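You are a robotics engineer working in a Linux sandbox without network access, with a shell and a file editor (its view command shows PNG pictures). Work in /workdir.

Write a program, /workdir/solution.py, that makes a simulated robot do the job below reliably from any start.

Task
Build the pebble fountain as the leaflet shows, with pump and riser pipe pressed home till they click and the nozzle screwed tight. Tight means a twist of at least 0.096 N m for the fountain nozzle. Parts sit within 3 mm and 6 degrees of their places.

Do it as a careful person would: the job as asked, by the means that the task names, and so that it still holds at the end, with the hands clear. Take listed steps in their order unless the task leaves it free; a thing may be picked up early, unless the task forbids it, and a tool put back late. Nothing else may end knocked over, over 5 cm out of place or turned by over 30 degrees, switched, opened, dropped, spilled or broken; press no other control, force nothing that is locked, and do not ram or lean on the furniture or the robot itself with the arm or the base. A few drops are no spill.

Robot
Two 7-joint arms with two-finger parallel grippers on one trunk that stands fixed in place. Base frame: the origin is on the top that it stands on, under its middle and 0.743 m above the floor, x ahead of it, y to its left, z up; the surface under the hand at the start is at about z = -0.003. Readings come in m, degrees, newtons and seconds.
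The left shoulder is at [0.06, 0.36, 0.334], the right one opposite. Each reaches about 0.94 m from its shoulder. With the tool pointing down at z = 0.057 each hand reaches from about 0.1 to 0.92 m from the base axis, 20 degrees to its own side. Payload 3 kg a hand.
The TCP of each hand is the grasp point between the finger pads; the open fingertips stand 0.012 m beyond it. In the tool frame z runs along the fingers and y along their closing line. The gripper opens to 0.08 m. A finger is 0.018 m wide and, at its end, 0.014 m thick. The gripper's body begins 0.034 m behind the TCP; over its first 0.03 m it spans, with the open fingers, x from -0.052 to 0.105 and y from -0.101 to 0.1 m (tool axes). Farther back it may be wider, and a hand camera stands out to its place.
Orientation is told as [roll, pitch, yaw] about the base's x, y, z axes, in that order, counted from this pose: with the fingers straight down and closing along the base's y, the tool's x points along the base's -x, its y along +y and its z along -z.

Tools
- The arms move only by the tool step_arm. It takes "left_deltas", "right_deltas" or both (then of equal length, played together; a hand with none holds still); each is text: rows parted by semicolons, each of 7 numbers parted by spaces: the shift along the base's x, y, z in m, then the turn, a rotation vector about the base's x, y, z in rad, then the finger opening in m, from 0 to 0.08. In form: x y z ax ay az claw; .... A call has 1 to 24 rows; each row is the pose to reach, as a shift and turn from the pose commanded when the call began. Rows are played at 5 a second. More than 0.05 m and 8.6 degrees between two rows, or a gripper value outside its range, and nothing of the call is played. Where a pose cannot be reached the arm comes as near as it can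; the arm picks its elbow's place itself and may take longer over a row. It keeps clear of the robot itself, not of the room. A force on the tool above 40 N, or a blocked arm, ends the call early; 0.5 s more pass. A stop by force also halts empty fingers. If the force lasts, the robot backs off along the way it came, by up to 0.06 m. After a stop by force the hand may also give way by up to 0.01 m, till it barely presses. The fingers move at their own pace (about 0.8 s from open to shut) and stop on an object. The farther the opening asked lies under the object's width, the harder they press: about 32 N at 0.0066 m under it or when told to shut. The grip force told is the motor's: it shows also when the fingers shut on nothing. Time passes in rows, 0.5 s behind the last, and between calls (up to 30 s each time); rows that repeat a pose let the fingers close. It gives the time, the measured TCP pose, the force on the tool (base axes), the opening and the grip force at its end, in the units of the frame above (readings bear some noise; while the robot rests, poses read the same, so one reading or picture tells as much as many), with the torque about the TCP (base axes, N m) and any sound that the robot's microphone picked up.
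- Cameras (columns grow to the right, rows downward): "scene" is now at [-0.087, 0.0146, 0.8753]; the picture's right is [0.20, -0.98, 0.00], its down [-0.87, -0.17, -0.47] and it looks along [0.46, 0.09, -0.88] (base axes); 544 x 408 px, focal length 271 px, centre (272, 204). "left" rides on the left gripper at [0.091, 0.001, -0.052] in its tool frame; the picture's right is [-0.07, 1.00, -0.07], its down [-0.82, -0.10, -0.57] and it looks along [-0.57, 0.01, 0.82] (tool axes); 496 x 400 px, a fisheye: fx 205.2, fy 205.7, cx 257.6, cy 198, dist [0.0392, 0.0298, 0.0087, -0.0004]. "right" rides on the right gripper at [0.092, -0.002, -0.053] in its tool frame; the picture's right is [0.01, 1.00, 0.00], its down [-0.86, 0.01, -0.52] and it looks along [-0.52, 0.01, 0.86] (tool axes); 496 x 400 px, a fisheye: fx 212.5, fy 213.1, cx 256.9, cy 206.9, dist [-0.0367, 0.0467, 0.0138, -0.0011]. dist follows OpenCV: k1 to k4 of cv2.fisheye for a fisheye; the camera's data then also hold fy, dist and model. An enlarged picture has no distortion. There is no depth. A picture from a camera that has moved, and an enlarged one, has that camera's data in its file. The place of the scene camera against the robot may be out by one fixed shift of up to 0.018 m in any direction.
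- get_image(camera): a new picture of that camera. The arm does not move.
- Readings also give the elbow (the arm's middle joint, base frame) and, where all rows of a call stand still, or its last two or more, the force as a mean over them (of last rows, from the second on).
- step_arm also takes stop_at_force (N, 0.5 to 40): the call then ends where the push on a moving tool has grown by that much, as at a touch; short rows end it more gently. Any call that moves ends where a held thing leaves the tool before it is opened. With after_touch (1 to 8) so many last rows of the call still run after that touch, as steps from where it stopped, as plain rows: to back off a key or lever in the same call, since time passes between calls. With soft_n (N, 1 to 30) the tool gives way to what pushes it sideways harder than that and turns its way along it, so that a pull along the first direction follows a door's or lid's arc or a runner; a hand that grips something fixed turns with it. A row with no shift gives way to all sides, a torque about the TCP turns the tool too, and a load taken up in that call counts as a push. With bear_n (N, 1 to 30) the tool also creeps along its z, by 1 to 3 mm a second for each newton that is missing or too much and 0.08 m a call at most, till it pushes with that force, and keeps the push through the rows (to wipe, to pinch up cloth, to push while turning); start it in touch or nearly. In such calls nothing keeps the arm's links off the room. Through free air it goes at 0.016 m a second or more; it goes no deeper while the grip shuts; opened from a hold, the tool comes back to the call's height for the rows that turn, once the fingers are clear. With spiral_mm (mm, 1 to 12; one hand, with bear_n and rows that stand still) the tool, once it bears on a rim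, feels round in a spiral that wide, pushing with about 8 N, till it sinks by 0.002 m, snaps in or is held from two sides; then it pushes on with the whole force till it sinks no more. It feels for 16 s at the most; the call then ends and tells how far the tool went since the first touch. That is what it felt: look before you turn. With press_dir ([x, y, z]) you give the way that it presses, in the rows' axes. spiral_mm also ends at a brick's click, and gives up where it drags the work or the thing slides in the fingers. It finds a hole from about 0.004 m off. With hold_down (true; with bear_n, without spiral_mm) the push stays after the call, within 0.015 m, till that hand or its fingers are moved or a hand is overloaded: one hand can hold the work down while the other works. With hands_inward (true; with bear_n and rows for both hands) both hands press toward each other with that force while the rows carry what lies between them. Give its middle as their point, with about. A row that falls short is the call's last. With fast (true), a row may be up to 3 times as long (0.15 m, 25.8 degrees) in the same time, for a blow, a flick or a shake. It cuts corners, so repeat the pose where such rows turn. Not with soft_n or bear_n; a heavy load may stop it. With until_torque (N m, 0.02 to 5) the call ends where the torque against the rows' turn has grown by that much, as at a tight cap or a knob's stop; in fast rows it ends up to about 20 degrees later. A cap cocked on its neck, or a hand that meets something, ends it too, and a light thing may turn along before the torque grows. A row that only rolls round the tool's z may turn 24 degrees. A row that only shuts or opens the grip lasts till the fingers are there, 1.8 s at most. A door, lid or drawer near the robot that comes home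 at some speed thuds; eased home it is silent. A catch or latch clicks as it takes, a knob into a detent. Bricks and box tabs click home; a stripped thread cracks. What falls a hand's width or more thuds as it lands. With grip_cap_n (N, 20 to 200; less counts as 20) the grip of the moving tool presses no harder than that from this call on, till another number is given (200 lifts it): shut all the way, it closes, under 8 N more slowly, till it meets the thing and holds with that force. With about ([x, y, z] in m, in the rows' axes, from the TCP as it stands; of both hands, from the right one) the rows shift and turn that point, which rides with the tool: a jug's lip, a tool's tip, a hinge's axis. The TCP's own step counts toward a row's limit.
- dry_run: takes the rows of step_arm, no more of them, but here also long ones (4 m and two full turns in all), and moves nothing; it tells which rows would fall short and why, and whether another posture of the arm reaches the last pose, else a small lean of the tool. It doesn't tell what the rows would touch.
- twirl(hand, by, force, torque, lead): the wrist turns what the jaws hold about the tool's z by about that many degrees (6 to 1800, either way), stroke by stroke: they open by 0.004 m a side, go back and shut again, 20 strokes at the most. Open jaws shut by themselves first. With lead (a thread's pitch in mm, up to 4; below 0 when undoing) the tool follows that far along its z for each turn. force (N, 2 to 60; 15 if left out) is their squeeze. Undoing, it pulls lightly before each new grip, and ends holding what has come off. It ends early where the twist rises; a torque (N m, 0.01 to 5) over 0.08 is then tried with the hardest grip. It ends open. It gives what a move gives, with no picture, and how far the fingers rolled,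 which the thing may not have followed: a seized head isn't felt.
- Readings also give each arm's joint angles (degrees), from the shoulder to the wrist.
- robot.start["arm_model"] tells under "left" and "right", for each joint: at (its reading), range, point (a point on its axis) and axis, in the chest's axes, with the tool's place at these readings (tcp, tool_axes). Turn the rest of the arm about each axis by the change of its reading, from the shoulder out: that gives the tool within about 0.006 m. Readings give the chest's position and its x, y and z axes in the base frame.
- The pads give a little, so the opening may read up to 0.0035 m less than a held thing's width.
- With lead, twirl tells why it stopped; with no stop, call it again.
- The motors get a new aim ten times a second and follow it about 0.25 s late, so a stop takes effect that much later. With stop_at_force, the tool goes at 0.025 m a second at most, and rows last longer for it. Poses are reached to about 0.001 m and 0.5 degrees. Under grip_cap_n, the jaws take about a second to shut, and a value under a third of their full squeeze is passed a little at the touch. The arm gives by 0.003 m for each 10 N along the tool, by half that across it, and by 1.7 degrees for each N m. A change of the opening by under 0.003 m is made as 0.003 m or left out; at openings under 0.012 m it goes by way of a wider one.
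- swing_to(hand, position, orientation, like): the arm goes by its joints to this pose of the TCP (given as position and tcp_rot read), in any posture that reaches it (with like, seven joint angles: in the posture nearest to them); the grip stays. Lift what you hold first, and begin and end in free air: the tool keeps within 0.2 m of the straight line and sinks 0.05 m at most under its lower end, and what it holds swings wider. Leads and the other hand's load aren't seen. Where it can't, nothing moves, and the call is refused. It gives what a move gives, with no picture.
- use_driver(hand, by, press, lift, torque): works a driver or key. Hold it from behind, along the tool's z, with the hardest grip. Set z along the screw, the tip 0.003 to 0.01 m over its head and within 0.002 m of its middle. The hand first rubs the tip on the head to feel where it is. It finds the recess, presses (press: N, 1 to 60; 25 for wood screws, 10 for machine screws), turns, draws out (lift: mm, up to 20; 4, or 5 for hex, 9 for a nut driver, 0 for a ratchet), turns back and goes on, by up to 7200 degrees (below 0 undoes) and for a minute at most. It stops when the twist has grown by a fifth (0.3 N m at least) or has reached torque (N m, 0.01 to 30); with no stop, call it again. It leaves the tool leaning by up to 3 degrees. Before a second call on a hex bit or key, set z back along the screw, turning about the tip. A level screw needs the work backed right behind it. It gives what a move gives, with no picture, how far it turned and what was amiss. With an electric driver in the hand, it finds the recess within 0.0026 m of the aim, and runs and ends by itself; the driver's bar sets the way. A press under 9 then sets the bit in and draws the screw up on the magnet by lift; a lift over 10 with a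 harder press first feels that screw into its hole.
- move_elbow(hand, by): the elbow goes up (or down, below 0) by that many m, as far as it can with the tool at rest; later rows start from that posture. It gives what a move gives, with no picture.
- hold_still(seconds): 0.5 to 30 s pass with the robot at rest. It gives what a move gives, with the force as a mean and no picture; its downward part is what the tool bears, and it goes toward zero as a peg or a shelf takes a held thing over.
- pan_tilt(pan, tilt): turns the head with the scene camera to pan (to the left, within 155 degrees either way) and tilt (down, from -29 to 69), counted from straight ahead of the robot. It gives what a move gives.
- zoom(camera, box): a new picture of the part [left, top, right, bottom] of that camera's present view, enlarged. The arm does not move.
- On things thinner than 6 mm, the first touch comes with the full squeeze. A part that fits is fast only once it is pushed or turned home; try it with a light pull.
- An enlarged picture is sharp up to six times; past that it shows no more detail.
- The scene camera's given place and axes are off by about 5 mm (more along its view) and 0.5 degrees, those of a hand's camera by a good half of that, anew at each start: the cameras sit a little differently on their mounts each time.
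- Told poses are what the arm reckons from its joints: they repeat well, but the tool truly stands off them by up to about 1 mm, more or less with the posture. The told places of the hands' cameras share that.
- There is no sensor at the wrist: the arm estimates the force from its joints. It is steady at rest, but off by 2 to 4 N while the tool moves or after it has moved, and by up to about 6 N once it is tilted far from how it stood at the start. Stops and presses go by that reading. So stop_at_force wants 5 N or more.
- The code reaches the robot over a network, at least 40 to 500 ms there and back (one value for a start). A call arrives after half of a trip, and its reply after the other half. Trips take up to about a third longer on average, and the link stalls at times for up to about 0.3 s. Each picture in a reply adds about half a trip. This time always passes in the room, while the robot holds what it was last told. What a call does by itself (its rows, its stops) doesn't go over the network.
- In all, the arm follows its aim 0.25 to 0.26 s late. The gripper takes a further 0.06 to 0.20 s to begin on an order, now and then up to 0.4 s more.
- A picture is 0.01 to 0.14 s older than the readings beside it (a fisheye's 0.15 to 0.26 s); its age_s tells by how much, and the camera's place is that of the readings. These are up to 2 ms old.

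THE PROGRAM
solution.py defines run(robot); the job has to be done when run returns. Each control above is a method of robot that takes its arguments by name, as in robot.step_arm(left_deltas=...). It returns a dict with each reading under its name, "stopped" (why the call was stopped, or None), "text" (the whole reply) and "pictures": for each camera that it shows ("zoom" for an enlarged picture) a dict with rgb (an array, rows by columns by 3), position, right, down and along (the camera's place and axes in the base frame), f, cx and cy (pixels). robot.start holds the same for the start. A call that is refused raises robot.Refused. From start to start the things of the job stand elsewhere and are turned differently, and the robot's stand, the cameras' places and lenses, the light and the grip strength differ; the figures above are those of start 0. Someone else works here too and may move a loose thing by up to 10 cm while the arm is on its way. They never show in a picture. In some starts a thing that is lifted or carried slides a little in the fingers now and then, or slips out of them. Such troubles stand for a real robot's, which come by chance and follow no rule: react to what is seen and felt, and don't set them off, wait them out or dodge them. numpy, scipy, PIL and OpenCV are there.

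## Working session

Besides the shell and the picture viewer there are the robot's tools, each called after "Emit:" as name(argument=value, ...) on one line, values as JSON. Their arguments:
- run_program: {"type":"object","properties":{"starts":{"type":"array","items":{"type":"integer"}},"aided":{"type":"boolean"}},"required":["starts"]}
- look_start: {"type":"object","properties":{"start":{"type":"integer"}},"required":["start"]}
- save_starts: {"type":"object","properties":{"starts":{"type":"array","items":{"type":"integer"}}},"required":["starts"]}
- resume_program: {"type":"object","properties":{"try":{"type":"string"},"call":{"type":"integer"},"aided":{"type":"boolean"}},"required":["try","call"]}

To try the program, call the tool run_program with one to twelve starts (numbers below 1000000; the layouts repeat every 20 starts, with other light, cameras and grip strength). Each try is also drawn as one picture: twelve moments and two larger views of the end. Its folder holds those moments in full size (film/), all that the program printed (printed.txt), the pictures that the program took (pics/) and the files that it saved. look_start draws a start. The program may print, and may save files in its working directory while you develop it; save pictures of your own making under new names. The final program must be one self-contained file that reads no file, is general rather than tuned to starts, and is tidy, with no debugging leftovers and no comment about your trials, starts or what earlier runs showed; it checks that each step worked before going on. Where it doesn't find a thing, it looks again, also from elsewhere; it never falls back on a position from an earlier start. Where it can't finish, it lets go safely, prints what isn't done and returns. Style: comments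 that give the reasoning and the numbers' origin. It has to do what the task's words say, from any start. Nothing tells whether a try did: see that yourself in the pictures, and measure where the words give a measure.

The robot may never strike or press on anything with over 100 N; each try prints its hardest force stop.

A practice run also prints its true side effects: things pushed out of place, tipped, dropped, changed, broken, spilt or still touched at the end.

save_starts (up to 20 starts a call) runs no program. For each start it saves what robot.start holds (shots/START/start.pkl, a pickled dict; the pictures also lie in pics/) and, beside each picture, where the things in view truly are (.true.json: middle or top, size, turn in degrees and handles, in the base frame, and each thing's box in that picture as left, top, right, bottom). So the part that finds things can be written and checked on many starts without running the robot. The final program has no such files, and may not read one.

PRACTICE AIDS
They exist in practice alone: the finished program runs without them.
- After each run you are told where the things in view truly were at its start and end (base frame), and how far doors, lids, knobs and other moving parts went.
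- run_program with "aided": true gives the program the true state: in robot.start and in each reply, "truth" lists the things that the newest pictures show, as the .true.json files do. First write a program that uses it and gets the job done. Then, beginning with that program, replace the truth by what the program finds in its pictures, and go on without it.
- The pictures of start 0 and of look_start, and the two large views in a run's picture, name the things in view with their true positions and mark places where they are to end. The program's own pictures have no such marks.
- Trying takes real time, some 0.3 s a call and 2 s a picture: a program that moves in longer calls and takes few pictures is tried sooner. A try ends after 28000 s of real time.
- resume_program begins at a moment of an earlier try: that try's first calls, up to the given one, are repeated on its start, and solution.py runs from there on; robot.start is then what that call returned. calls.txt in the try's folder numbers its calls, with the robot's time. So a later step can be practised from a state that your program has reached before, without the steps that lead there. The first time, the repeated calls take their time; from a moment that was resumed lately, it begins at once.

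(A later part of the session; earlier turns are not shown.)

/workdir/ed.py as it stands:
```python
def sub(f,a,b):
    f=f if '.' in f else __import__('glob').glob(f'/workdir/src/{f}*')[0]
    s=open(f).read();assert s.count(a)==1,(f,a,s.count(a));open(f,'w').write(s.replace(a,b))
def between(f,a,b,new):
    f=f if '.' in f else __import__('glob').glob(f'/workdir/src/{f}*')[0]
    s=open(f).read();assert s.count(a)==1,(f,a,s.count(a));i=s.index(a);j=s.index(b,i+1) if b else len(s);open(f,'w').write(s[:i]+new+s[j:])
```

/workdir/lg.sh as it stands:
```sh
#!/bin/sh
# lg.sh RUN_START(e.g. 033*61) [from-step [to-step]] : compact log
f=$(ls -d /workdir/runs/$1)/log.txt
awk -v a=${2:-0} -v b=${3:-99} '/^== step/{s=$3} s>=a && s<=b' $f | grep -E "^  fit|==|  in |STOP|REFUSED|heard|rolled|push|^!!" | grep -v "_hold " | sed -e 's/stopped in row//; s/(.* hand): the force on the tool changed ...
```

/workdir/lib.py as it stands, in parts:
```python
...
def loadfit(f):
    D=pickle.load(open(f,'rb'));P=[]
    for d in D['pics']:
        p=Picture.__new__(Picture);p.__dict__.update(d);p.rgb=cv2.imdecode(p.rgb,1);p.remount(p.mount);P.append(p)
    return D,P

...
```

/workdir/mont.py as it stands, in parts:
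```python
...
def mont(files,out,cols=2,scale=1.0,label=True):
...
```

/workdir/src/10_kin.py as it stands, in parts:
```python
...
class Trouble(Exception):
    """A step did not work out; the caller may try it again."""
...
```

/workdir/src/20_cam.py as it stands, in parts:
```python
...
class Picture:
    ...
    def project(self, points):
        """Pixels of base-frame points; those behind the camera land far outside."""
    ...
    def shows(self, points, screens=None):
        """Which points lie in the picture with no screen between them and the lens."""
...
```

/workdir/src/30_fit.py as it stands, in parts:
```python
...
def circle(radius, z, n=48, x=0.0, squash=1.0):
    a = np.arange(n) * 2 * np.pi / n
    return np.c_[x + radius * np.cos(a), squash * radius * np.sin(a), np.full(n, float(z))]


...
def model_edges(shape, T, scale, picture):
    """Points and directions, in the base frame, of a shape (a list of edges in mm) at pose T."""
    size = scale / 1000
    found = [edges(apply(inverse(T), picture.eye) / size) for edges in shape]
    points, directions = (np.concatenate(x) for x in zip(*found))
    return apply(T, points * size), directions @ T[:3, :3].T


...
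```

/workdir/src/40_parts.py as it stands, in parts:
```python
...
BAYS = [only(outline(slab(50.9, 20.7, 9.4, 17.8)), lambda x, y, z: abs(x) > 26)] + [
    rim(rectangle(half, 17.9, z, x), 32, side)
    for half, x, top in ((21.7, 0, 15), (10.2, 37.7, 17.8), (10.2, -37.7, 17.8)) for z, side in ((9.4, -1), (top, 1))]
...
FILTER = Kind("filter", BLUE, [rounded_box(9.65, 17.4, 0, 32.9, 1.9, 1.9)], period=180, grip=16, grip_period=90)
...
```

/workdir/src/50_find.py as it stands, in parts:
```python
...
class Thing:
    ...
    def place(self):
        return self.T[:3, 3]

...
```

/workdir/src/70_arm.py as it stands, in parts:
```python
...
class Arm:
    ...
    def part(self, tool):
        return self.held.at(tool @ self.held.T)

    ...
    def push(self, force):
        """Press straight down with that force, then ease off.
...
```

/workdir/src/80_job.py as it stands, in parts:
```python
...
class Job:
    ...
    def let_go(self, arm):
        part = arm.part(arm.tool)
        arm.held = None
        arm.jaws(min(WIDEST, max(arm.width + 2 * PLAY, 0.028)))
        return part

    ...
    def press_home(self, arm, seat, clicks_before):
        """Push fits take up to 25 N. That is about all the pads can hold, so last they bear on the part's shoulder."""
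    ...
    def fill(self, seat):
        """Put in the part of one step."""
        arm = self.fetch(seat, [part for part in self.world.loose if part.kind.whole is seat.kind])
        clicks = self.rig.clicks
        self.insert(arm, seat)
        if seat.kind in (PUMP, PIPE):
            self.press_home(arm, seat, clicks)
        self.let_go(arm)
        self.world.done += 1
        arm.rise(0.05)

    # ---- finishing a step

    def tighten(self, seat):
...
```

```bash
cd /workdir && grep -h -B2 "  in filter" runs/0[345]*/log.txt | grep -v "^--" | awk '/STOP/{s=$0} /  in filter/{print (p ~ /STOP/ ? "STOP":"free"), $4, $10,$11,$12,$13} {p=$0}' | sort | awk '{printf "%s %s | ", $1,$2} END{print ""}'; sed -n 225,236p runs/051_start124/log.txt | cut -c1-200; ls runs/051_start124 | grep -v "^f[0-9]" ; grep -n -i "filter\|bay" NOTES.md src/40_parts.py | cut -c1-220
```

```text
STOP -0.0 | STOP -0.0 | STOP -0.5 | STOP -0.8 | STOP -1.2 | STOP 0.2 | STOP 0.6 | STOP 1.0 | STOP 1.1 | STOP 1.6 | STOP 1.9 | STOP 12.6 | STOP 2.3 | STOP 2.6 | STOP 20.4 | STOP 21.2 | STOP 22.1 | STOP 26.9 | STOP 3.0 | STOP 4.0 | STOP 4.9 | STOP 5.2 | STOP 5.6 | STOP 6.5 | STOP 6.8 | STOP 7.4 | STOP 8.0 | STOP 8.4 | STOP 8.4 | STOP 8.5 | STOP 8.8 | STOP 8.8 | STOP 9.0 | free -0.2 | free -0.3 | free -0.4 | free -0.4 | free -0.4 | free -0.4 | free -0.4 | free -0.5 | free -0.5 | free -0.5 | free -0.5 | free -0.6 | free -0.6 | free -0.6 | free -0.6 | free -0.6 | free -0.6 | free -0.7 | free -0.7 | free -0.7 | free -0.7 | free -0.7 | free -0.8 | free -0.8 | free -0.8 | free -0.8 | free -0.8 | free -0.8 | free -0.8 | free -0.8 | free -0.8 | free -0.8 | free -0.9 | free -0.9 | free -0.9 | free -0.9 | free -0.9 | free -0.9 | free -0.9 | free -0.9 | free -1.0 | free -1.0 | free -1.0 | free -1.0 | free -1.0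 | free -1.0 | free -1.1 | free -1.1 | free -1.1 | free -1.1 | free -1.1 | free -1.1 | free -1.1 | free -1.2 | free -1.2 | free -1.2 | free -1.2 | free -1.2 | free -1.2 | free -1.3 | free -1.3 | free -1.3 | free -1.3 | free -1.3 | free -1.3 | free -1.3 | free -1.3 | free -1.4 | free -1.4 | free -1.5 | free -1.5 | free 0.1 | free 0.4 | 
249 409 move<measure_seat<insert r [175.1  83.9  98.4] F [-2.2, 0.8, 0.2] w 0.0343 32.6  
  fit 02_027_whole filter sup 1.00/0.92 mv [-1.1 -0.3 -0.4 -0.1] at [226.  112.9  -7.6] -175.2 sc 1.001
  fit 02_028_seat filter sup 0.76/0.54 mv [ 1.6 -0.2  1.3 -0.1] at [227.6 113.   -5.9] -175.2 sc 1.001
252 411 move<feel_down<insert r [189.7 109.5  98.2] F [-1.9, 1.5, 0.1] w 0.0343 32.6  
253 413 feel_down<insert r [190.2 109.7  51.3] F [-3.1, -0.6, 0.0] w 0.0343 33.1  
254 414 feel_down<insert r [190.6 109.6  43.8] F [-2.3, -1.3, -0.5] w 0.0343 33.5  
255 416 feel_down<insert r [189.7 109.7  35.4] F [-3.5, 0.0, -0.8] w 0.0343 33.2 STOP stopped in row 8 (right hand): the force on the tool changed by as muc 
  in filter: left 2.6 short 0.0 depth 8.0 off [ 0.41 -0.13  1.29] -0.08 err [-0.56  0.05] [ 0.09  0.11 -0.12]
256 418 jaws<let_go r [190.3 110.   35.5] F [-3.0, -0.2, 0.1] w 0.0421 0.1  
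257 421 move<rise r [190.1 109.8  85.8] F [-2.7, -0.4, 0.5] w 0.0421 0.0  
== step 3 pipe call 257 cpu 58 loose 16
  in plan 11.5 fit left lean 0 [0.39 0.46 0.  ] [0.23 0.11 0.03] 0s
calls.txt
film
film.png
log.txt
pics
printed.txt
s121.pkl
s183.pkl
s257.pkl
s288.pkl
s344.pkl
s382.pkl
s415.pkl
s454.pkl
s485.pkl
s523.pkl
s552.pkl
s601.pkl
s634.pkl
s684.pkl
s731.pkl
s764.pkl
s797.pkl
s830.pkl
s88.pkl
solution.py
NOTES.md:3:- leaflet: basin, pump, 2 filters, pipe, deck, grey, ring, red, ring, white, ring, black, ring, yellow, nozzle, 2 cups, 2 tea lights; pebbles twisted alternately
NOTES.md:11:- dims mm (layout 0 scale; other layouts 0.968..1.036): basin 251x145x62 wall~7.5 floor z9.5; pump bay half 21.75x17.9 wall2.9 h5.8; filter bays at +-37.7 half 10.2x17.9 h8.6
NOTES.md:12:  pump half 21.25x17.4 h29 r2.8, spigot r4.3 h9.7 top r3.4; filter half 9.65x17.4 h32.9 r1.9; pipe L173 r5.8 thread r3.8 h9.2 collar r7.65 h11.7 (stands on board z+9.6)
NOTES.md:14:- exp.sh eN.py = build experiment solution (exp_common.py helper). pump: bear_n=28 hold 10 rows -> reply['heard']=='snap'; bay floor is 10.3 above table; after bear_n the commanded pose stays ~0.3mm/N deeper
src/40_parts.py:71:# The black frames on the basin's floor that take the pump and the two filters.
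src/40_parts.py:72:BAYS = [only(outline(slab(50.9, 20.7, 9.4, 17.8)), lambda x, y, z: abs(x) > 26)] + [
src/40_parts.py:82:FILTER = Kind("filter", BLUE, [rounded_box(9.65, 17.4, 0, 32.9, 1.9, 1.9)], period=180, grip=16, grip_period=90)
src/40_parts.py:113:for sort in (PUMP, FILTER, PIPE, RING, NOZZLE, LIGHT):
src/40_parts.py:115:SHEER = [RING, NOZZLE] + PUMP.sides + FILTER.sides  # their sides hold the fingers up to the top
src/40_parts.py:119:STEPS = [(PUMP, 0, 10.3, 0), (FILTER, -37.7, 10.3, 0), (FILTER, 37.7, 10.3, 0), (PIPE, 0, 39, 0),
```

```bash
cd /workdir && grep -B1 "  in filter" runs/0[345]*/log.txt | grep -v "^--" | awk '/  in filter/{if (p ~ /STOP/) {split(p,a,"F "); print substr($1,6,13), $4, $10,$11,$12,$13, substr(a[2],1,30)}} {p=$0}'; cat src/40_parts.py | sed -n 55,124p
```

```text
030_start60/l left off [-0.37 0.74 -0.77] [-0.4, 0.7, 1.8] w 0.0339 STOP
030_start60/l left off [-0.61 0.64 -0.84] [0.2, 0.2, 2.7] w 0.0339 STOP 
033_start61/l left off [ 1.18 6.36 [0.3, -0.5, 2.5] w 0.0352 STOP
033_start61/l left off [-0.35 -0.12 4.4 [-0.9, -0.1, 2.8] w 0.0352 STO
033_start61/l left off [ 1.28 5.86 [0.0, -0.7, 3.6] w 0.0352 STOP
033_start61/l left off [ 1.02 5.81 [-0.2, 0.0, 3.5] w 0.0352 STOP
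033_start61/l left off [ 2.33 4.96 [0.9, -0.1, 2.6] w 0.0352 STOP
033_start61/l left off [ 2.5 4.89 [-1.3, -0.2, 2.9] w 0.0352 STO
033_start61/l left off [ 1.23 5.64 [0.7, -1.0, 3.7] w 0.0352 STOP
033_start61/l left off [ 0.9 3.97 [-1.0, 0.9, 0.7] w 0.0352 STOP
033_start64/l left off [-0.78 0.16 0.55] [-2.0, 1.3, -0.4] w 0.0337 STO
033_start64/l left off [-0.53 0.26 0.48] [-1.4, -0.5, 0.3] w 0.0337 STO
033_start64/l left off [-0.64 0.39 0.63] [-0.6, 1.1, -0.5] w 0.0337 STO
036_start68/l left off [0.34 0.19 0.93] [0.7, 0.1, 0.2] w 0.0352 STOP 
037_start67/l left off [-0.12 -0.03 -0.39] [-0.4, -1.7, 4.2] w 0.035 STOP
037_start68/l left off [-0.12 -0.2 -0.36] [1.1, 2.1, 3.0] w 0.0356 STOP 
040_start71/l left off [-0.14 -0.39 -0.04] [-0.1, -1.5, 2.0] w 0.0346 STO
040_start74/l left off [-0.23 -0.69 0.29] [-0.6, 0.3, -0.1] w 0.0335 STO
043_start78/l left off [-0.65 -0.63 -0.34] [1.6, 1.5, 0.8] w 0.0336 STOP 
043_start91/l left off [-0.23 -0.74 -0.11] [-0.9, 1.3, -0.5] w 0.0348 STO
045_start87/l left off [-0.28 0.12 -0.4 [-0.4, -1.1, 0.8] w 0.0357 STO
046_start102/ left off [0.03 0.63 0.71] [-1.6, 0.8, 1.6] w 0.0354 STOP
046_start104/ left off [ 0.49 -3.81 [-0.3, 1.7, 2.0] w 0.0348 STOP
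050_start121/ left off [-0.03 -0.17 0.21] [-0.6, 3.4, -0.6] w 0.0352 STO
050_start121/ left off [-0.05 -0.26 0.08] [0.5, 2.3, -1.8] w 0.0348 STOP
050_start123/ left off [-0.42 0.12 -0.06] [1.3, 1.4, -0.6] w 0.0342 STOP
050_start123/ left off [-0.65 0.19 -0.7 [1.4, 0.1, 2.3] w 0.0342 STOP 
050_start124/ left off [ 0.62 -0.6 [-0.9, -0.3, 0.1] w 0.0343 STO
050_start124/ left off [-1.65 -0.27 -1.36] [-2.4, -0.7, -0.7] w 0.0343 ST
050_start127/ left off [0.18 0.51 0.59] [0.0, -0.3, -1.6] w 0.035 STOP
051_start123/ left off [-0.7 0.35 -0.61] [1.2, 0.1, 1.8] w 0.0342 28.0 
051_start124/ left off [ 0.41 -0.13 [-3.5, 0.0, -0.8] w 0.0343 33.
051_start133/ left off [ 0.62 -0.27 [-0.7, -0.8, 1.3] w 0.0358 24.
BLUE, BRICK, OCHRE = [ANY, (-9, -0.25), ANY], [(-9, -0.4), ANY, ANY], [ANY, (0.2, 9), ANY]
WOOD, METAL = [(-9, -0.05), (-0.05, 9), (-0.2, 9)], [ANY, ANY, ANY]

# Leaning by 45 degrees lets the pipe pass beside the palm, up to the camera, so a part can be taken far
# down along it. The lowest pebble has 40 mm left to slide.
THREADED = dict(leans=(45, 20, 0), drop=52)

# Sizes were measured on enlarged pictures of the parts. A kit is larger or smaller than this by a
# few percent as a whole; that factor is measured on the basin.
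BASIN = Kind("basin", METAL, [rounded_box(125.8, 72.7, 3.6, 62.4, 9.9, 3.9)], period=180)
BASIN_SCALES = (0.94, 0.98, 1.02, 1.06)
BASIN_FLOOR = 9.9
# The room inside it: down to the ledges at its ends, to its floor, and to the frames on that.
HOLLOWS = [rectangle(115, 62, 52.7), rectangle(105, 62, BASIN_FLOOR), rectangle(54, 24, 17.8)]
WALLS = [box(x, y, (10, 62)) for s in (1, -1)
         for x, y in (((119 * s, 125 * s), (-72, 72)), ((-125, 125), (66 * s, 72 * s)))]
# The black frames on the basin's floor that take the pump and the two filters.
BAYS = [only(outline(slab(50.9, 20.7, 9.4, 17.8)), lambda x, y, z: abs(x) > 26)] + [
    rim(rectangle(half, 17.9, z, x), 32, side)
    for half, x, top in ((21.7, 0, 15), (10.2, 37.7, 17.8), (10.2, -37.7, 17.8)) for z, side in ((9.4, -1), (top, 1))]
PEGS = ((-19.3, -24), (38.6, -24), (96.5, -24), (-67.5, 14.5), (9.6, 24), (67.5, 24))
BOARD = Kind("board", WOOD, [slab(120.5, 48.2, 0, 9.6)] + [lathe((5.3, 9.6), (5.3, 19)) + [x, y, 0] for x, y in PEGS],
             period=360)
LEAFLET_FACE = np.array([[0, 211.5, 0], [0, -211.5, 0], [151, -211.5, 266], [151, 211.5, 266]])
LEAFLET = Kind("leaflet", PALE, [LEAFLET_FACE])
PUMP = Kind("pump", DARK, [rounded_box(21.25, 17.4, 0, 29, 2.8, 2.8), lathe((4.3, 29), (4.3, 37.7), (3.4, 38.7))],
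            period=180, grip=14, grip_period=90)
FILTER = Kind("filter", BLUE, [rounded_box(9.65, 17.4, 0, 32.9, 1.9, 1.9)], period=180, grip=16, grip_period=90)
PIPE = Kind("pipe", METAL, [lathe((7.65, 0), (7.65, 11.7)), lathe((5.85, 12), (5.85, 161.8), (4.4, 164.5)),
                            lathe((3.8, 164.5), (3.8, 172), (2.95, 173))], grip=140)
PIPE_TIP = [rim(circle(2.95, 173), 48), rim(circle(4.4, 164.5), 48, 1), outline(PIPE.solids[2], 32),
            only(outline(lathe((5.85, 140), (5.85, 161.8)), 48), lambda x, y, z: (z > 141) & (z < 161))]
DECK = Kind("deck", DARK, [slab(117.3, 64.2, 0, 3.9), lathe((14.4, 3.9), (14.4, 19.3))], [rim(circle(6.3, 19.3))],
            period=180, grip=5.6, leans=(45,), drop=68)
RING = Kind("ring", METAL, [lathe((10.2, 0), (10.7, 0.5), (10.7, 11.1), (10.2, 11.6))],
            [rim(circle(6.5, 11.6))], [rim(circle(10.25, 11.6), 48), rim(circle(6.9, 11.6))], **THREADED)
RING.shape[0] = only(RING.shape[0], lambda x, y, z: z < 10)  # the top face outshines the chamfer round it
NOZZLE = Kind("nozzle", METAL, [lathe((11.9, 0), (12.4, 0.5), (12.4, 13.3)), lathe((8.7, 23.2), (8.7, 23.3))],
              [rim(circle(7.15, 23.3), 16)], [rim(circle(7.15, 23.3)), rim(circle(2.9, 15.8), 12)],
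              grip=2, leans=(45, 20, 0))
NOZZLE_PITCH = 1.25
BESIDE_STACK = (45, 30, 15, -20)
CUP = Kind("cup", METAL, [lathe((22.3, 0), (22.3, 12.7))], [rim(circle(19.5, 12.7))],
           [rim(circle(22.3, 12.7), 32, 1), rim(circle(19.95, 12.7), 48), rim(circle(19.95, 3.1), 24, -1)],
           grip=4.6, leans=BESIDE_STACK)
# The raised ring on the deck in which a cup stands.
CUP_RING = [rim(circle(radius, z), 48, side * (z == 0)) for radius, side in ((24.4, -1), (26.55, 1)) for z in (0, 3.3)]
LIGHT = Kind("tea light", PALE, [lathe((18.35, 0), (18.35, 15.4))], [rim(circle(18.35, 15.4), 32, 1)],
             grip=7, leans=BESIDE_STACK, drop=4)
GREY = pebble("grey", STONE, 59.6, 26.8, 17.4, (2, -2.2, 0.4, 1.3))
RED = pebble("red", BRICK, 52, 25.5, 17.4, (3.3, -0.3, -1.3, -0.3))
WHITE = pebble("white", PALE, 44.4, 23.8, 16.4, (0.4, 3.2, 0.2, 1.2))
BLACK = pebble("black", DARK, 38.1, 22.2, 16.4, (-2.7, 1.5, -0.2, 1.3))
YELLOW = pebble("yellow", OCHRE, 31.8, 20.4, 15.4, (-3, -1.2, 1, 0))
# How far (m) two parts sink into their seats, the nozzle till its thread takes; and how far aside they surely do not.
SHALLOW = {NOZZLE: (0.0031, 0.0075), CUP: (0.0033, 0.0045)}
SOFT = (LIGHT,)  # its foil does not stand the full squeeze
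LOOK_ALIKES = {RING: [NOZZLE], NOZZLE: [RING]}
for sort in (PUMP, FILTER, PIPE, RING, NOZZLE, LIGHT):
    sort.can_tip(*((0, 90) if sort.period else (0,)))
SHEER = [RING, NOZZLE] + PUMP.sides + FILTER.sides  # their sides hold the fingers up to the top

# The leaflet's steps in their order: the part, then its place in the basin's frame (mm along the
# basin, mm above the table) and its turn in the leaflet's view from above (degrees).
STEPS = [(PUMP, 0, 10.3, 0), (FILTER, -37.7, 10.3, 0), (FILTER, 37.7, 10.3, 0), (PIPE, 0, 39, 0),
         (DECK, 0, 52.7, 0), (GREY, 0, 72.3, 0),
         (RING, 0, 89.3, 0), (RED, 0, 100.9, 25), (RING, 0, 118.3, 0), (WHITE, 0, 129.9, -20),
         (RING, 0, 146.3, 0), (BLACK, 0, 157.9, 15), (RING, 0, 174.3, 0), (YELLOW, 0, 185.9, -10),
         (NOZZLE, 0, 203.3, 0), (CUP, -89.5, 56.6, 0), (CUP, 89.5, 56.6, 0),
         (LIGHT, -89.5, 59.7, 0), (LIGHT, 89.5, 59.7, 0)]
```

```bash
cd /workdir && grep -B1 "  in filter" runs/03[6-9]*/log.txt runs/0[45]*/log.txt | grep -v "^--" | awk '/  in filter/{if (p ~ /STOP/) {split(p,a,"F "); sub(/.*log.txt: *in filter:/,substr($1,6,13)); print $0, substr(a[2],1,18)}} {p=$0}' | sed 's/short 0.0 depth 8.0//; s/  */ /g'; grep -h "  in pump" runs/04[3-9]*/log.txt runs/05*/log.txt | awk '{printf "%s ", $4}'
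```

```text
036_start68/l left 4.0 off [0.34 0.19 0.93] err [-0.25 -0.31] [0.22 0.04 0.01] [0.7, 0.1, 0.2] w 
037_start67/l left 1.9 off [-0.12 -0.03 -0.39] err [0.44 0.08] [0.3 0.01 0.08] [-0.4, -1.7, 4.2] 
037_start68/l left 0.2 off [-0.12 -0.2 -0.36] err [0.12 0.05] [-0.17 0.15 0.27] [1.1, 2.1, 3.0] w 
040_start71/l left -0.8 off [-0.14 -0.39 -0.04] -0.11 err [ 0.18 -0.42] [0. 0. 0.09] [-0.1, -1.5, 2.0] 
040_start74/l left 3.0 off [-0.23 -0.69 0.29] 0.29 err [0.64 0.62] [0.14 0.28 0.1 ] [-0.6, 0.3, -0.1] 
043_start78/l left 6.8 off [-0.65 -0.63 -0.34] -0.05 err [ 0.61 -0.56] [0.22 0.06 0.06] [1.6, 1.5, 0.8] w 
043_start91/l left 8.0 off [-0.23 -0.74 -0.11] 0.24 err [0.21 0.33] [ 0.3 -0.01 0.34] [-0.9, 1.3, -0.5] 
045_start87/l left -0.0 off [-0.28 0.12 -0.4 ] -0.17 err [ 0.1 -0.03] [ 0.19 0.21 -0.12] [-0.4, -1.1, 0.8] 
046_start102/ left 6.5 off [0.03 0.63 0.71] -0.04 err [-0.03 -0.32] [-0.2 0.01 -0.26] [-1.6, 0.8, 1.6] w
046_start104/ left 7.4 off [ 0.49 -3.81 0.94] -0.02 err [0.25 0.13] [-0.1 -0.01 -0.18] [-0.3, 1.7, 2.0] w
050_start121/ left 1.6 off [-0.03 -0.17 0.21] 0.14 err [0.12 0.36] [-0.13 -0.18 0.16] [-0.6, 3.4, -0.6] 
050_start121/ left 1.1 off [-0.05 -0.26 0.08] 0.14 err [-0.11 0.41] [0.11 0.09 0.32] [0.5, 2.3, -1.8] w
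050_start123/ left 0.6 off [-0.42 0.12 -0.06] 0.01 err [0.18 0.1 ] [ 0. 0. -0.26] [1.3, 1.4, -0.6] w
050_start123/ left -0.5 off [-0.65 0.19 -0.7 ] 0.00 err [-0.51 -0.24] [-0.02 0.3 0.1 ] [1.4, 0.1, 2.3] w 
050_start124/ left 5.6 off [ 0.62 -0.6 1.45] -0.05 err [-0.51 0.39] [-0.11 0.09 0.19] [-0.9, -0.3, 0.1] 
050_start124/ left 2.3 off [-1.65 -0.27 -1.36] -0.12 err [0.8 0.28] [-0.28 -0.23 0.01] [-2.4, -0.7, -0.7]
050_start127/ left 1.0 off [0.18 0.51 0.59] -0.10 err [-0.07 0.18] [ 0. -0. -0.17] [0.0, -0.3, -1.6] 
051_start123/ left -0.0 off [-0.7 0.35 -0.61] -0.06 err [-0.18 -0.34] [-0.11 0.09 -0.13] [1.2, 0.1, 1.8] w 
051_start124/ left 2.6 off [ 0.41 -0.13 1.29] -0.08 err [-0.56 0.05] [ 0.09 0.11 -0.12] [-3.5, 0.0, -0.8] 
051_start133/ left -1.2 off [ 0.62 -0.27 0.66] 0.25 err [-0.01 -0.06] [-0.2 -0.04 0.11] [-0.7, -0.8, 1.3] 
1.2 0.3 0.9 0.2 0.4 0.6 0.5 2.8 3.1 0.2 0.5 0.4 0.4 0.5 -0.1 0.4 0.2 0.4 0.2 0.4 6.1 0.3 0.6 0.8 0.1 0.6 0.7 0.2 0.7 
```

```bash
cd /workdir && ls runs/051_start124/f0[23]_*.jpg; cat mont.py; cat fm.py
```

```text
runs/051_start124/f02_021_examine0_0.jpg
runs/051_start124/f02_022_examine0_0.jpg
runs/051_start124/f02_023_take_0.jpg
runs/051_start124/f02_024_examine0_0.jpg
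runs/051_start124/f02_025_take_0.jpg
runs/051_start124/f02_026_hold_0.jpg
runs/051_start124/f02_027_whole_0.jpg
runs/051_start124/f02_028_seat_0.jpg
runs/051_start124/f02_028_seat_1.jpg
runs/051_start124/f03_029_examine0_0.jpg
runs/051_start124/f03_030_take_0.jpg
runs/051_start124/f03_031_hold_0.jpg
runs/051_start124/f03_032_whole_0.jpg
runs/051_start124/f03_033_seat_0.jpg
runs/051_start124/f03_033_seat_1.jpg
import sys,cv2,numpy as np
def mont(files,out,cols=2,scale=1.0,label=True):
    ims=[]
    for f in files:
        im=cv2.imread(f) if isinstance(f,str) else f
        if scale!=1: im=cv2.resize(im,None,fx=scale,fy=scale,interpolation=cv2.INTER_CUBIC if scale>1 else cv2.INTER_AREA)
        if label and isinstance(f,str):
            t=f.replace('runs/','').replace('/pics','').replace('.png','').replace('shots/','')[-30:]
            cv2.putText(im,t,(2,12),0,0.4,(0,0,0),3);cv2.putText(im,t,(2,12),0,0.4,(0,255,255),1)
        ims.append(im)
    h=max(i.shape[0] for i in ims);w=max(i.shape[1] for i in ims)
    rows=(len(ims)+cols-1)//cols
    M=np.zeros((rows*h,cols*w,3),np.uint8)
    for k,i in enumerate(ims):
        M[k//cols*h:k//cols*h+i.shape[0],k%cols*w:k%cols*w+i.shape[1]]=i
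    cv2.imwrite(out,M)
if __name__=='__main__':
    mont(sys.argv[4:],sys.argv[1],int(sys.argv[2]),float(sys.argv[3]))
import sys,glob,cv2
from mont import mont
fs=sum((sorted(glob.glob(f'/workdir/runs/{a.split("/")[0]}*/f{a.split("/")[1]}*.jpg')) for a in sys.argv[1:]),[])
mont([cv2.imread(f) for f in fs],'/workdir/tmp/a.png',min(6,len(fs)),1);print(len(fs))
```

```bash
cd /workdir && ls runs/051_start124/pics | wc -l && ls runs/051_start124/pics | sed -n '150,175p' | tr '\n' ' '; sed -n 236,268p runs/051_start124/log.txt | cut -c1-150 | grep -n "fit\|measure"; cat lib.py | head -60
```

```text
398
307_zoom.png 312_zoom.json 312_zoom.png 315_zoom.json 315_zoom.png 317_zoom.json 317_zoom.png 318_zoom.json 318_zoom.png 332_right.json 332_right.png 335_zoom.json 335_zoom.png 340_zoom.json 340_zoom.png 347_zoom.json 347_zoom.png 350_zoom.json 350_zoom.png 351_zoom.json 351_zoom.png 354_zoom.json 354_zoom.png 355_zoom.json 355_zoom.png 367_zoom.json 1:  in plan 11.5 fit left lean 0 [0.39 0.46 0.  ] [0.23 0.11 0.03] 0s
8:  fit 03_029_examine0 pipe sup 0.77/0.41 mv [-0.2  0.1 -0.7] at [389.8 454.3   1.8] -0.0 sc 1.001
9:  in plan 10.3 fit left lean 0 [0.39 0.45 0.  ] [0.23 0.11 0.03] 0s
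14:  fit 03_030_take pipe sup 0.85/0.65 mv [ 0.3 -0.  -0.4  0.5  0.2 -0.2] at [390.  454.2   2.1] 0.0 sc 0.999
20:  fit 03_031_hold pipe sup 0.84/0.68 mv [ 0.4 -0.8  0.2 -0.3 -0.1] at [227.1 112.3 105.2] -130.1 sc 0.999
21:276 451 move<measure_seat<insert l [229.2 113.2 222.8] F [0.5, 1.2, 0.2] w 0.0117 32.9  
22:277 453 move<measure_seat<insert l [202.   98.2 222. ] F [1.2, 0.9, -0.4] w 0.0117 33.2  
23:279 455 move<measure_seat<insert l [259.1  60.9 223.2] F [1.1, 1.0, 0.5] w 0.0114 32.9  
24:  fit 03_032_whole pipe sup 1.00/0.79 mv [ 0.4  0.3 -0.1  0. ] at [227.6 113.4  -7.3] -175.1 sc 1.001
25:  fit 03_033_seat pipe sup 0.69/0.47 mv [ 0.8 -0.1  0.4] at [227.9 113.1   3.5] -175.1 sc 1.001
import glob,pickle,time,sys
for f in sorted(glob.glob('src/*.py')): exec(compile(open(f).read(),f,'exec'))
from mont import mont
def tilt_of(T): return np.degrees(np.arccos(np.clip(T[2, 2], -1, 1)))
np.set_printoptions(suppress=True,precision=2,linewidth=200)
SURV=sorted(glob.glob('runs/02[78]_start*/survey.pkl'))
STARTS=[int(f[14:16]) for f in SURV]
def surv(s): return pickle.load(open([f for f in SURV if f'start{s}/' in f][0],'rb'))
def survpics(S):
    K={h:Kinematics(S['start'],h) for h in HANDS};out=[]
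    for cam,key,d,L in S['pics']:
        sc=cubes(POST_BALLS[:-1])
        for h in HANDS:
            T,u,f=arm_balls(K[h],L[h+'_joint angles'])
            sc+=cubes(np.r_[u[0],f[0],stand_balls(K[h].shoulder)])+[T[0]@B for B in PALM+fingers(.08)]
        p=Picture(d,None,np.eye(4),sc,key!='zoom');p.camera=cam;out.append(p)
    return out
def drawon(pic,things,gamma=.7,label=True):
    im=(255*(pic.rgb[:,:,::-1]/255.)**gamma).astype(np.uint8)
    for t in things:
        P,_=model_edges(t.kind.shape if hasattr(t,'kind') else t.shape,t.T,t.scale,pic)
        U=pic.project(P)[pic.shows(P)]
        for u in U: cv2.circle(im,tuple((u*16).round().astype(int)),14,(255,0,255),-1,cv2.LINE_AA,4)
        if len(U) and label and hasattr(t,'kind'): cv2.putText(im,'%s %.2f'%(t.kind.name[:3],t.quality),tuple(U.max(0).astype(int)),0,.4,(0,255,255),1)
    return im
NAMES={'fountain basin':BASIN,'filter cartridge':FILTER,'candle cup':CUP,'white pebble':WHITE,'grey pebble':GREY,'fountain deck':DECK,'black pebble':BLACK,'red pebble':RED,'tea light':LIGHT,'spacer ring':RING,'fountain pump':PUMP,'yellow pebble':YELLOW}
def markall(P,W):
    I=[i for i,p in enumerate(P) if p.whole]
    for a,b in zip(I,I[1:]+[len(P)]): W.mark_ground('x',P[a:b],True)
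    return P
def trueworld(s):
    S=surv(s);P=survpics(S);tr=S['truth'][0]
    markall(P,World())
    W=World();W.basin=Thing(BASIN,upright([*tr['centre'][:2],tr['foot_top_z'][0]],tr['yaw']),tr['size'][0]/.251)
    W.basin.T=upright(W.basin.place,-90+wrap(yaw_of(W.basin.T)+90,180));W.line_up_scene(P[:9])
    for p in P: p.remount(W.mounts[p.camera]);p.screens+=W.basin.boxes()
    return S,P,W
exec(open('learn.py').read())

KINDS={k.name:k for k in {s[0] for s in STEPS}}
class FakeArm:
    def __init__(s,start,h):
        s.hand=h;s.kinematics=Kinematics(start,h);s.stand=stand_balls(s.kinematics.shoulder);s.failures=[];s.trail=[];s.q=PARKED
        o=Kinematics(start,HANDS[h=='left']);T,u,f=arm_balls(o,PARKED)
        s.neighbour=np.r_[stand_balls(o.shoulder),u[0],f[0],hand_balls(T,NO_LOAD)[0]]
def loadworld(s):
    D=pickle.load(open(f'tmp/w{s}.pkl','rb'));W=World();W.basin=Thing(BASIN,D['basin'],D['scale']);W.board=Thing(BOARD,D['board'],W.scale);W.clutter=D['clutter'];W.bare=D.get('bare')
    W.loose=[Thing(KINDS[n],T,W.scale,q) for n,T,q in D['loose']]
    W.leaflets=[Thing(LEAFLET,*l) for l in D.get('leaflets',[])]
    return W,[FakeArm(D['start'],h) for h in HANDS]
def mapimg(pl):
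    h=np.clip((pl.heights-pl.world.table)/.35,0,1)**.5
    return cv2.applyColorMap(np.uint8(255*h),cv2.COLORMAP_TURBO)[::-1,::-1][50:620,100:1000]

def loadfit(f):
    D=pickle.load(open(f,'rb'));P=[]
    for d in D['pics']:
        p=Picture.__new__(Picture);p.__dict__.update(d);p.rgb=cv2.imdecode(p.rgb,1);p.remount(p.mount);P.append(p)
    return D,P
```

```bash
cd /workdir && cat > tmp/v.py <<'EOF'
exec(open('lib.py').read())
ims=[]
for f in ['runs/051_start124/f02_028_seat.pkl','runs/051_start124/f03_033_seat.pkl']:
    D,P=loadfit(f)
    for p in P:
        im=(255*(p.rgb[:,:,::-1]/255.)**.6).astype(np.uint8)
        if '02_' in f:
            Q,_=model_edges(BAYS,D['T'],D['scale'],p)
            for u in p.project(Q)[p.shows(Q)]: cv2.circle(im,tuple((u*16).round().astype(int)),12,(255,0,255),-1,cv2.LINE_AA,4)
        ims.append(im[::-1,::-1])
mont(ims,'tmp/a.png',2,1)
EOF
./py tmp/v.py
```

```text
(no output)
```

View /workdir/tmp/a.png

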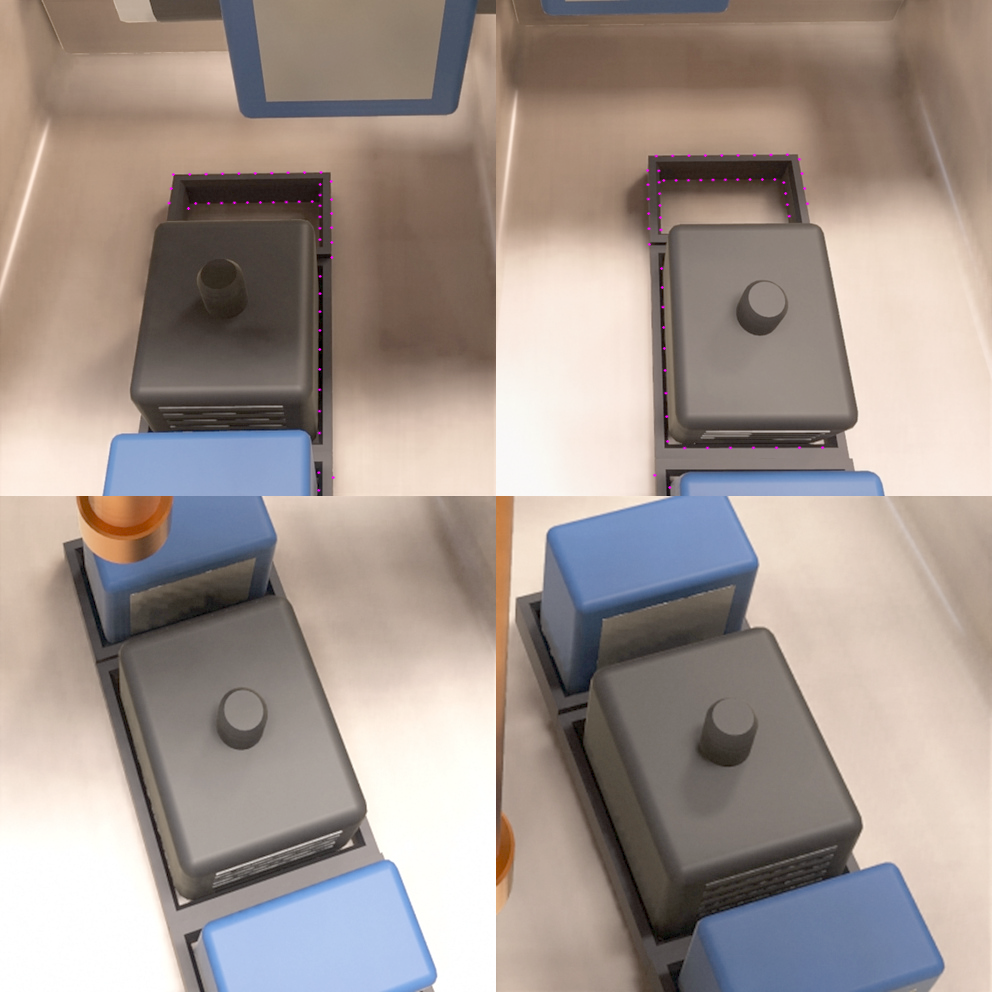

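```bash
cd /workdir && cat > tmp/e.py <<'EOF'
exec(open('ed.py').read())
sub('80','''            self.press_home(arm, seat, clicks)
        self.let_go(arm)
''','''            self.press_home(arm, seat, clicks)
        elif seat.kind is FILTER:
            arm.push(20)  # it rubs in its frame, so it would stay at the height where the fingers leave it
            if arm.part(arm.tool).place[2] > seat.place[2] + 0.003:
                raise Trouble("the filter does not go down in its frame")
        self.let_go(arm)
''')
EOF
./py tmp/e.py; W=150 ./lg.sh '051*132' 11 11 | grep -v "whole\|STOP" | head -70
```

```text
== step 11 black pebble call 607 cpu 80 loose 8
080_examine0 0.82/0.55 mv [ 0.1 -0.5 -0.8 -0.7] at [ 225.6 -231.2 -1.3] -3.1 sc 1.010
!! the fingers did not close on the black pebble
== step 11 black pebble call 648 cpu 97 loose 8
 in plan 22.8 drag right lean 56 [ 0.16 -0.29 -0. ] [ 0.19 -0.29 -0. ] 1s
081_examine0 0.75/0.52 mv [ 0.1 -0.6 0.2 0.7] at [ 163.6 -286.1 -0.2] -8.9 sc 1.010
 in plan 21.7 drag right lean 56 [ 0.16 -0.29 -0. ] [ 0.19 -0.29 -0. ] 1s
082_examine0 0.75/0.58 mv [ 0.1 0.4 -0.5 -1.2] at [ 194.9 -285.7 -0.9] -8.1 sc 1.010
083_take 0.70/0.49 mv [ 0.2 0.4 -0.7 0.4 -0.2] at [ 195.1 -285.3 -1.1] -7.7 sc 1.008
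086_seat 0.91/0.69 mv [-0.3 1.3 -0.3] at [324.2 125. 38.7] -90.1 sc 1.010
 in black pebble: left 34.8 short 0.0 depth 54.6 off [-0.29 1.26 -0.27] -0.00 err [0.45 0.92] [-0.15 0. -0.02]
089_seat 0.91/0.68 mv [-0.3 1.2 -0.1] at [324.2 125. 38.8] -90.1 sc 1.010
 in black pebble: left 35.5 short 0.0 depth 54.6 off [-0.26 1.21 -0.09] -0.00 err [-0.04 0.84] [ 0.17 -0.02 0. ]
092_seat 0.92/0.69 mv [ 0.4 0.1 -0.4] at [324.2 125.1 38.5] -90.1 sc 1.010
 in black pebble: left 35.5 short 0.0 depth 54.6 off [-0.25 1.32 -0.41] -0.00 err [ 0.44 -0.45] [ 0.17 -0.02 0.1 ]
095_seat 0.91/0.67 mv [-0.1 1.1 0.2] at [324.4 124.9 39.1] -90.1 sc 1.010
 in black pebble: left 44.6 short 0.0 depth 54.6 off [-0.1 1.14 0.19] -0.00 err [-0.09 0.3 ] [-0.1 0.18 0.2 ]
098_seat 0.92/0.66 mv [-0.3 1.2 -0.4] at [324.2 125. 38.6] -90.1 sc 1.010
 in black pebble: left 35.6 short 0.0 depth 54.6 off [-0.26 1.19 -0.36] -0.00 err [0.61 1.25] [0.06 0. 0.37]
101_seat 0.89/0.52 mv [-0.1 0.5 -0.2] at [324.4 124.9 38.8] -90.1 sc 1.010
 in black pebble: left 41.0 short 0.0 depth 54.6 off [-0.11 1.09 -0.17] -0.00 err [-0.63 0.13] [-0.1 0.18 -0.33]
104_seat 0.92/0.67 mv [-0.3 1.1 -0.5] at [324.2 124.9 38.4] -90.1 sc 1.010
 in black pebble: left 35.6 short 0.0 depth 54.6 off [-0.25 1.13 -0.52] -0.00 err [ 0.2 -0.8] [-0.07 -0.26 -0.15]
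107_seat 0.82/0.49 mv [-0.2 0.6 -0.3] at [324.3 125. 38.7] -90.1 sc 1.010
 in black pebble: left 44.9 short 0.0 depth 54.6 off [-0.19 1.22 -0.27] 0.00 err [-0.86 0.95] [ 0.23 -0.23 0.12]
!! the black pebble does not go into its seat
== step 11 black pebble call 824 cpu 123 loose 8
108_examine0 0.80/0.61 mv [-0.4 0.3 -0.8 0.6] at [570.2 317. -1.2] -119.9 sc 1.010
109_take 0.68/0.45 mv [-0. -0. -0.3 0.3 -0.1] at [570.7 316.4 -0.8] -119.6 sc 1.009
112_seat 0.91/0.67 mv [-0.2 -0.1 -0.1] at [324.3 124.9 38.9] -90.1 sc 1.010
 in black pebble: left -0.6 short 0.0 depth 54.6 off [-0.19 1.13 -0.06] -0.00 err [-0.2 -0.51] [ 0.02 -0.07 -0.06]
113_lie 0.94/0.85 mv [ 0.1 -0.1 -1.1 -0.1] at [323.4 124.8 158.3] -75.2 sc 1.010
 in lie [-0.14 -0.08 -1.14] -0.10
```

```bash
cd /workdir && awk '/11_086_seat/,/11_089_seat/' runs/051_start132/log.txt | cut -c1-150 | head -12; grep -B1 "  in black" runs/051_start132/log.txt | grep STOP | cut -c1-90; grep "hold black" runs/051_start132/log.txt | cut -c1-130;  grep -h "  in .*pebble: left\|  in ring: left" runs/04[3-9]*/log.txt runs/05*/log.txt | awk '{for(i=1;i<NF;i++){if($i=="left")l=$(i+1); if($i=="short")s=$(i+1); if($i=="depth")d=$(i+1)}; if(l-s>2) print $2,l,s,d}' | tr '\n' '|'; ./py fm.py 051_start132/11_08[3-6]
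```

```text
  fit 11_086_seat black pebble sup 0.91/0.69 mv [-0.3  1.3 -0.3] at [324.2 125.   38.7] -90.1 sc 1.010
688 1178 move<feel_down<insert l [325.7 118.9 245.3] F [-0.5, 2.6, -1.3] w 0.0422 31.0  
689 1179 feel_down<insert l [326.  118.7 240.2] F [-0.7, 3.4, -0.3] w 0.0422 30.9  
690 1180 feel_down<insert l [324.5 118.  233. ] F [-1.5, 3.2, 0.0] w 0.0422 30.7  
691 1183 feel_down<insert l [325.8 119.3 215.8] F [-0.2, 3.7, -1.1] w 0.0422 31.0  
692 1184 feel_down<insert l [325.9 119.7 210.2] F [-1.7, 3.0, 1.1] w 0.0422 30.8 STOP stopped in row 3 (left hand): the force on the tool changed by a
  in black pebble: left 34.8 short 0.0 depth 54.6 off [-0.29  1.26 -0.27] -0.00 err [0.45 0.92] [-0.15  0.   -0.02]
693 1186 move<rise<insert l [325.1 119.1 250.1] F [-1.9, 2.2, -1.1] w 0.0422 31.0  
  hold black pebble: sup 0.59 clo 0.38 slid False 0.42 by [0.08 0.28 0.35] [-0.   -0.   -0.31]
  fit 11_087_hold black pebble sup 0.59/0.38 mv [ 0.1  0.3  0.4 -0.3] at [323.9 125.7 233.8] -75.0 sc 1.008
695 1189 move<measure_seat<insert l [326.2 117.6 244.8] F [-1.4, 2.6, -1.1] w 0.0422 31.1  
696 1190 move<measure_seat<insert l [385.6 117.4 245. ] F [-1.4, 3.8, -0.8] w 0.0422 30.6  
692 1184 feel_down<insert l [325.9 119.7 210.2] F [-1.7, 3.0, 1.1] w 0.0422 30.8 STOP stop
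705 1203 feel_down<insert l [325.4 119.3 210.7] F [-2.2, 5.4, 2.7] w 0.0422 31.2 STOP stop
718 1221 feel_down<insert l [325.9 119.7 210.5] F [-1.2, 3.1, 0.3] w 0.0422 30.8 STOP stop
730 1238 feel_down<insert l [326.3 117.8 220.1] F [-0.5, 3.5, -0.8] w 0.0422 30.9 STOP sto
743 1256 feel_down<insert l [325.2 119.6 210.8] F [-1.6, 5.1, 1.1] w 0.0422 30.5 STOP stop
756 1274 feel_down<insert l [326.4 119.  216.1] F [-2.6, 3.1, 0.2] w 0.0422 31.1 STOP stop
769 1292 feel_down<insert l [325.3 120.  210.4] F [-2.2, 2.5, 0.9] w 0.0422 31.1 STOP stop
781 1309 feel_down<insert l [326.  117.4 220. ] F [-1.5, 4.0, -0.4] w 0.0422 30.2 STOP sto
  hold black pebble: sup 0.76 clo 0.56 slid True 0.56 by [ 0.02 -0.28 -0.84] [-11.85  -2.7   -0.82]
  fit 11_084_hold black pebble sup 0.76/0.56 mv [-0.5  1.7  7.4 -5.1 -1.  -0.9] at [323.8 123.  263.1] -76.0 sc 1.008
  hold black pebble: sup 0.59 clo 0.38 slid False 0.42 by [0.08 0.28 0.35] [-0.   -0.   -0.31]
  fit 11_087_hold black pebble sup 0.59/0.38 mv [ 0.1  0.3  0.4 -0.3] at [323.9 125.7 233.8] -75.0 sc 1.008
  hold black pebble: sup 0.59 clo 0.39 slid False 0.39 by [-0.36 -0.44 -0.05] [-0.   0.   0.2]
  fit 11_090_hold black pebble sup 0.59/0.39 mv [-0.4 -0.4 -0.1  0.2] at [323.9 124.8 233.4] -74.7 sc 1.008
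  hold black pebble: sup 0.63 clo 0.41 slid False 0.43 by [-0.1   0.17  0.1 ] [-0.   -0.   -0.02]
  fit 11_093_hold black pebble sup 0.63/0.41 mv [-0.1  0.2  0.1 -0. ] at [323.7 126.5 233.4] -75.1 sc 1.008
  hold black pebble: sup 0.63 clo 0.43 slid False 0.43 by [ 0.14  0.01 -0.24] [-0.   -0.    0.01]
  fit 11_096_hold black pebble sup 0.63/0.43 mv [ 0.1  0.  -0.2  0. ] at [324.6 123.4 233.2] -75.0 sc 1.008
  hold black pebble: sup 0.52 clo 0.35 slid False 0.40 by [-0.01  0.05  0.21] [-0.   -0.    0.26]
  fit 11_099_hold black pebble sup 0.52/0.35 mv [-0.   0.1  0.2  0.3] at [322.7 124.8 233.4] -74.4 sc 1.008
  hold black pebble: sup 0.55 clo 0.39 slid False 0.42 by [-0.02  0.08 -0.04] [-0.   -0.   -0.25]
  fit 11_102_hold black pebble sup 0.55/0.39 mv [-0.   0.1 -0.  -0.2] at [325.9 126.1 233.4] -75.8 sc 1.008
  hold black pebble: sup 0.57 clo 0.40 slid False 0.42 by [-0.38 -0.19  0.01] [-0.   -0.    0.26]
  fit 11_105_hold black pebble sup 0.57/0.40 mv [-0.4 -0.2  0.   0.3] at [323.3 126.8 233.5] -75.0 sc 1.008
  hold black pebble: sup 0.72 clo 0.47 slid False 0.50 by [-0.18 -0.28 -0.05] [-0.   -0.   -0.12]
  fit 11_110_hold black pebble sup 0.72/0.47 mv [-0.2 -0.3 -0.1 -0.1] at [323.4 123.2 264.2] -75.4 sc 1.009
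black 3.5 0.0 53.9|black 34.8 0.0 54.6|black 35.5 0.0 54.6|black 35.5 0.0 54.6|black 44.6 0.0 54.6|black 35.6 0.0 54.6|black 41.0 0.0 54.6|black 35.6 0.0 54.6|black 44.9 0.0 54.6|5
```

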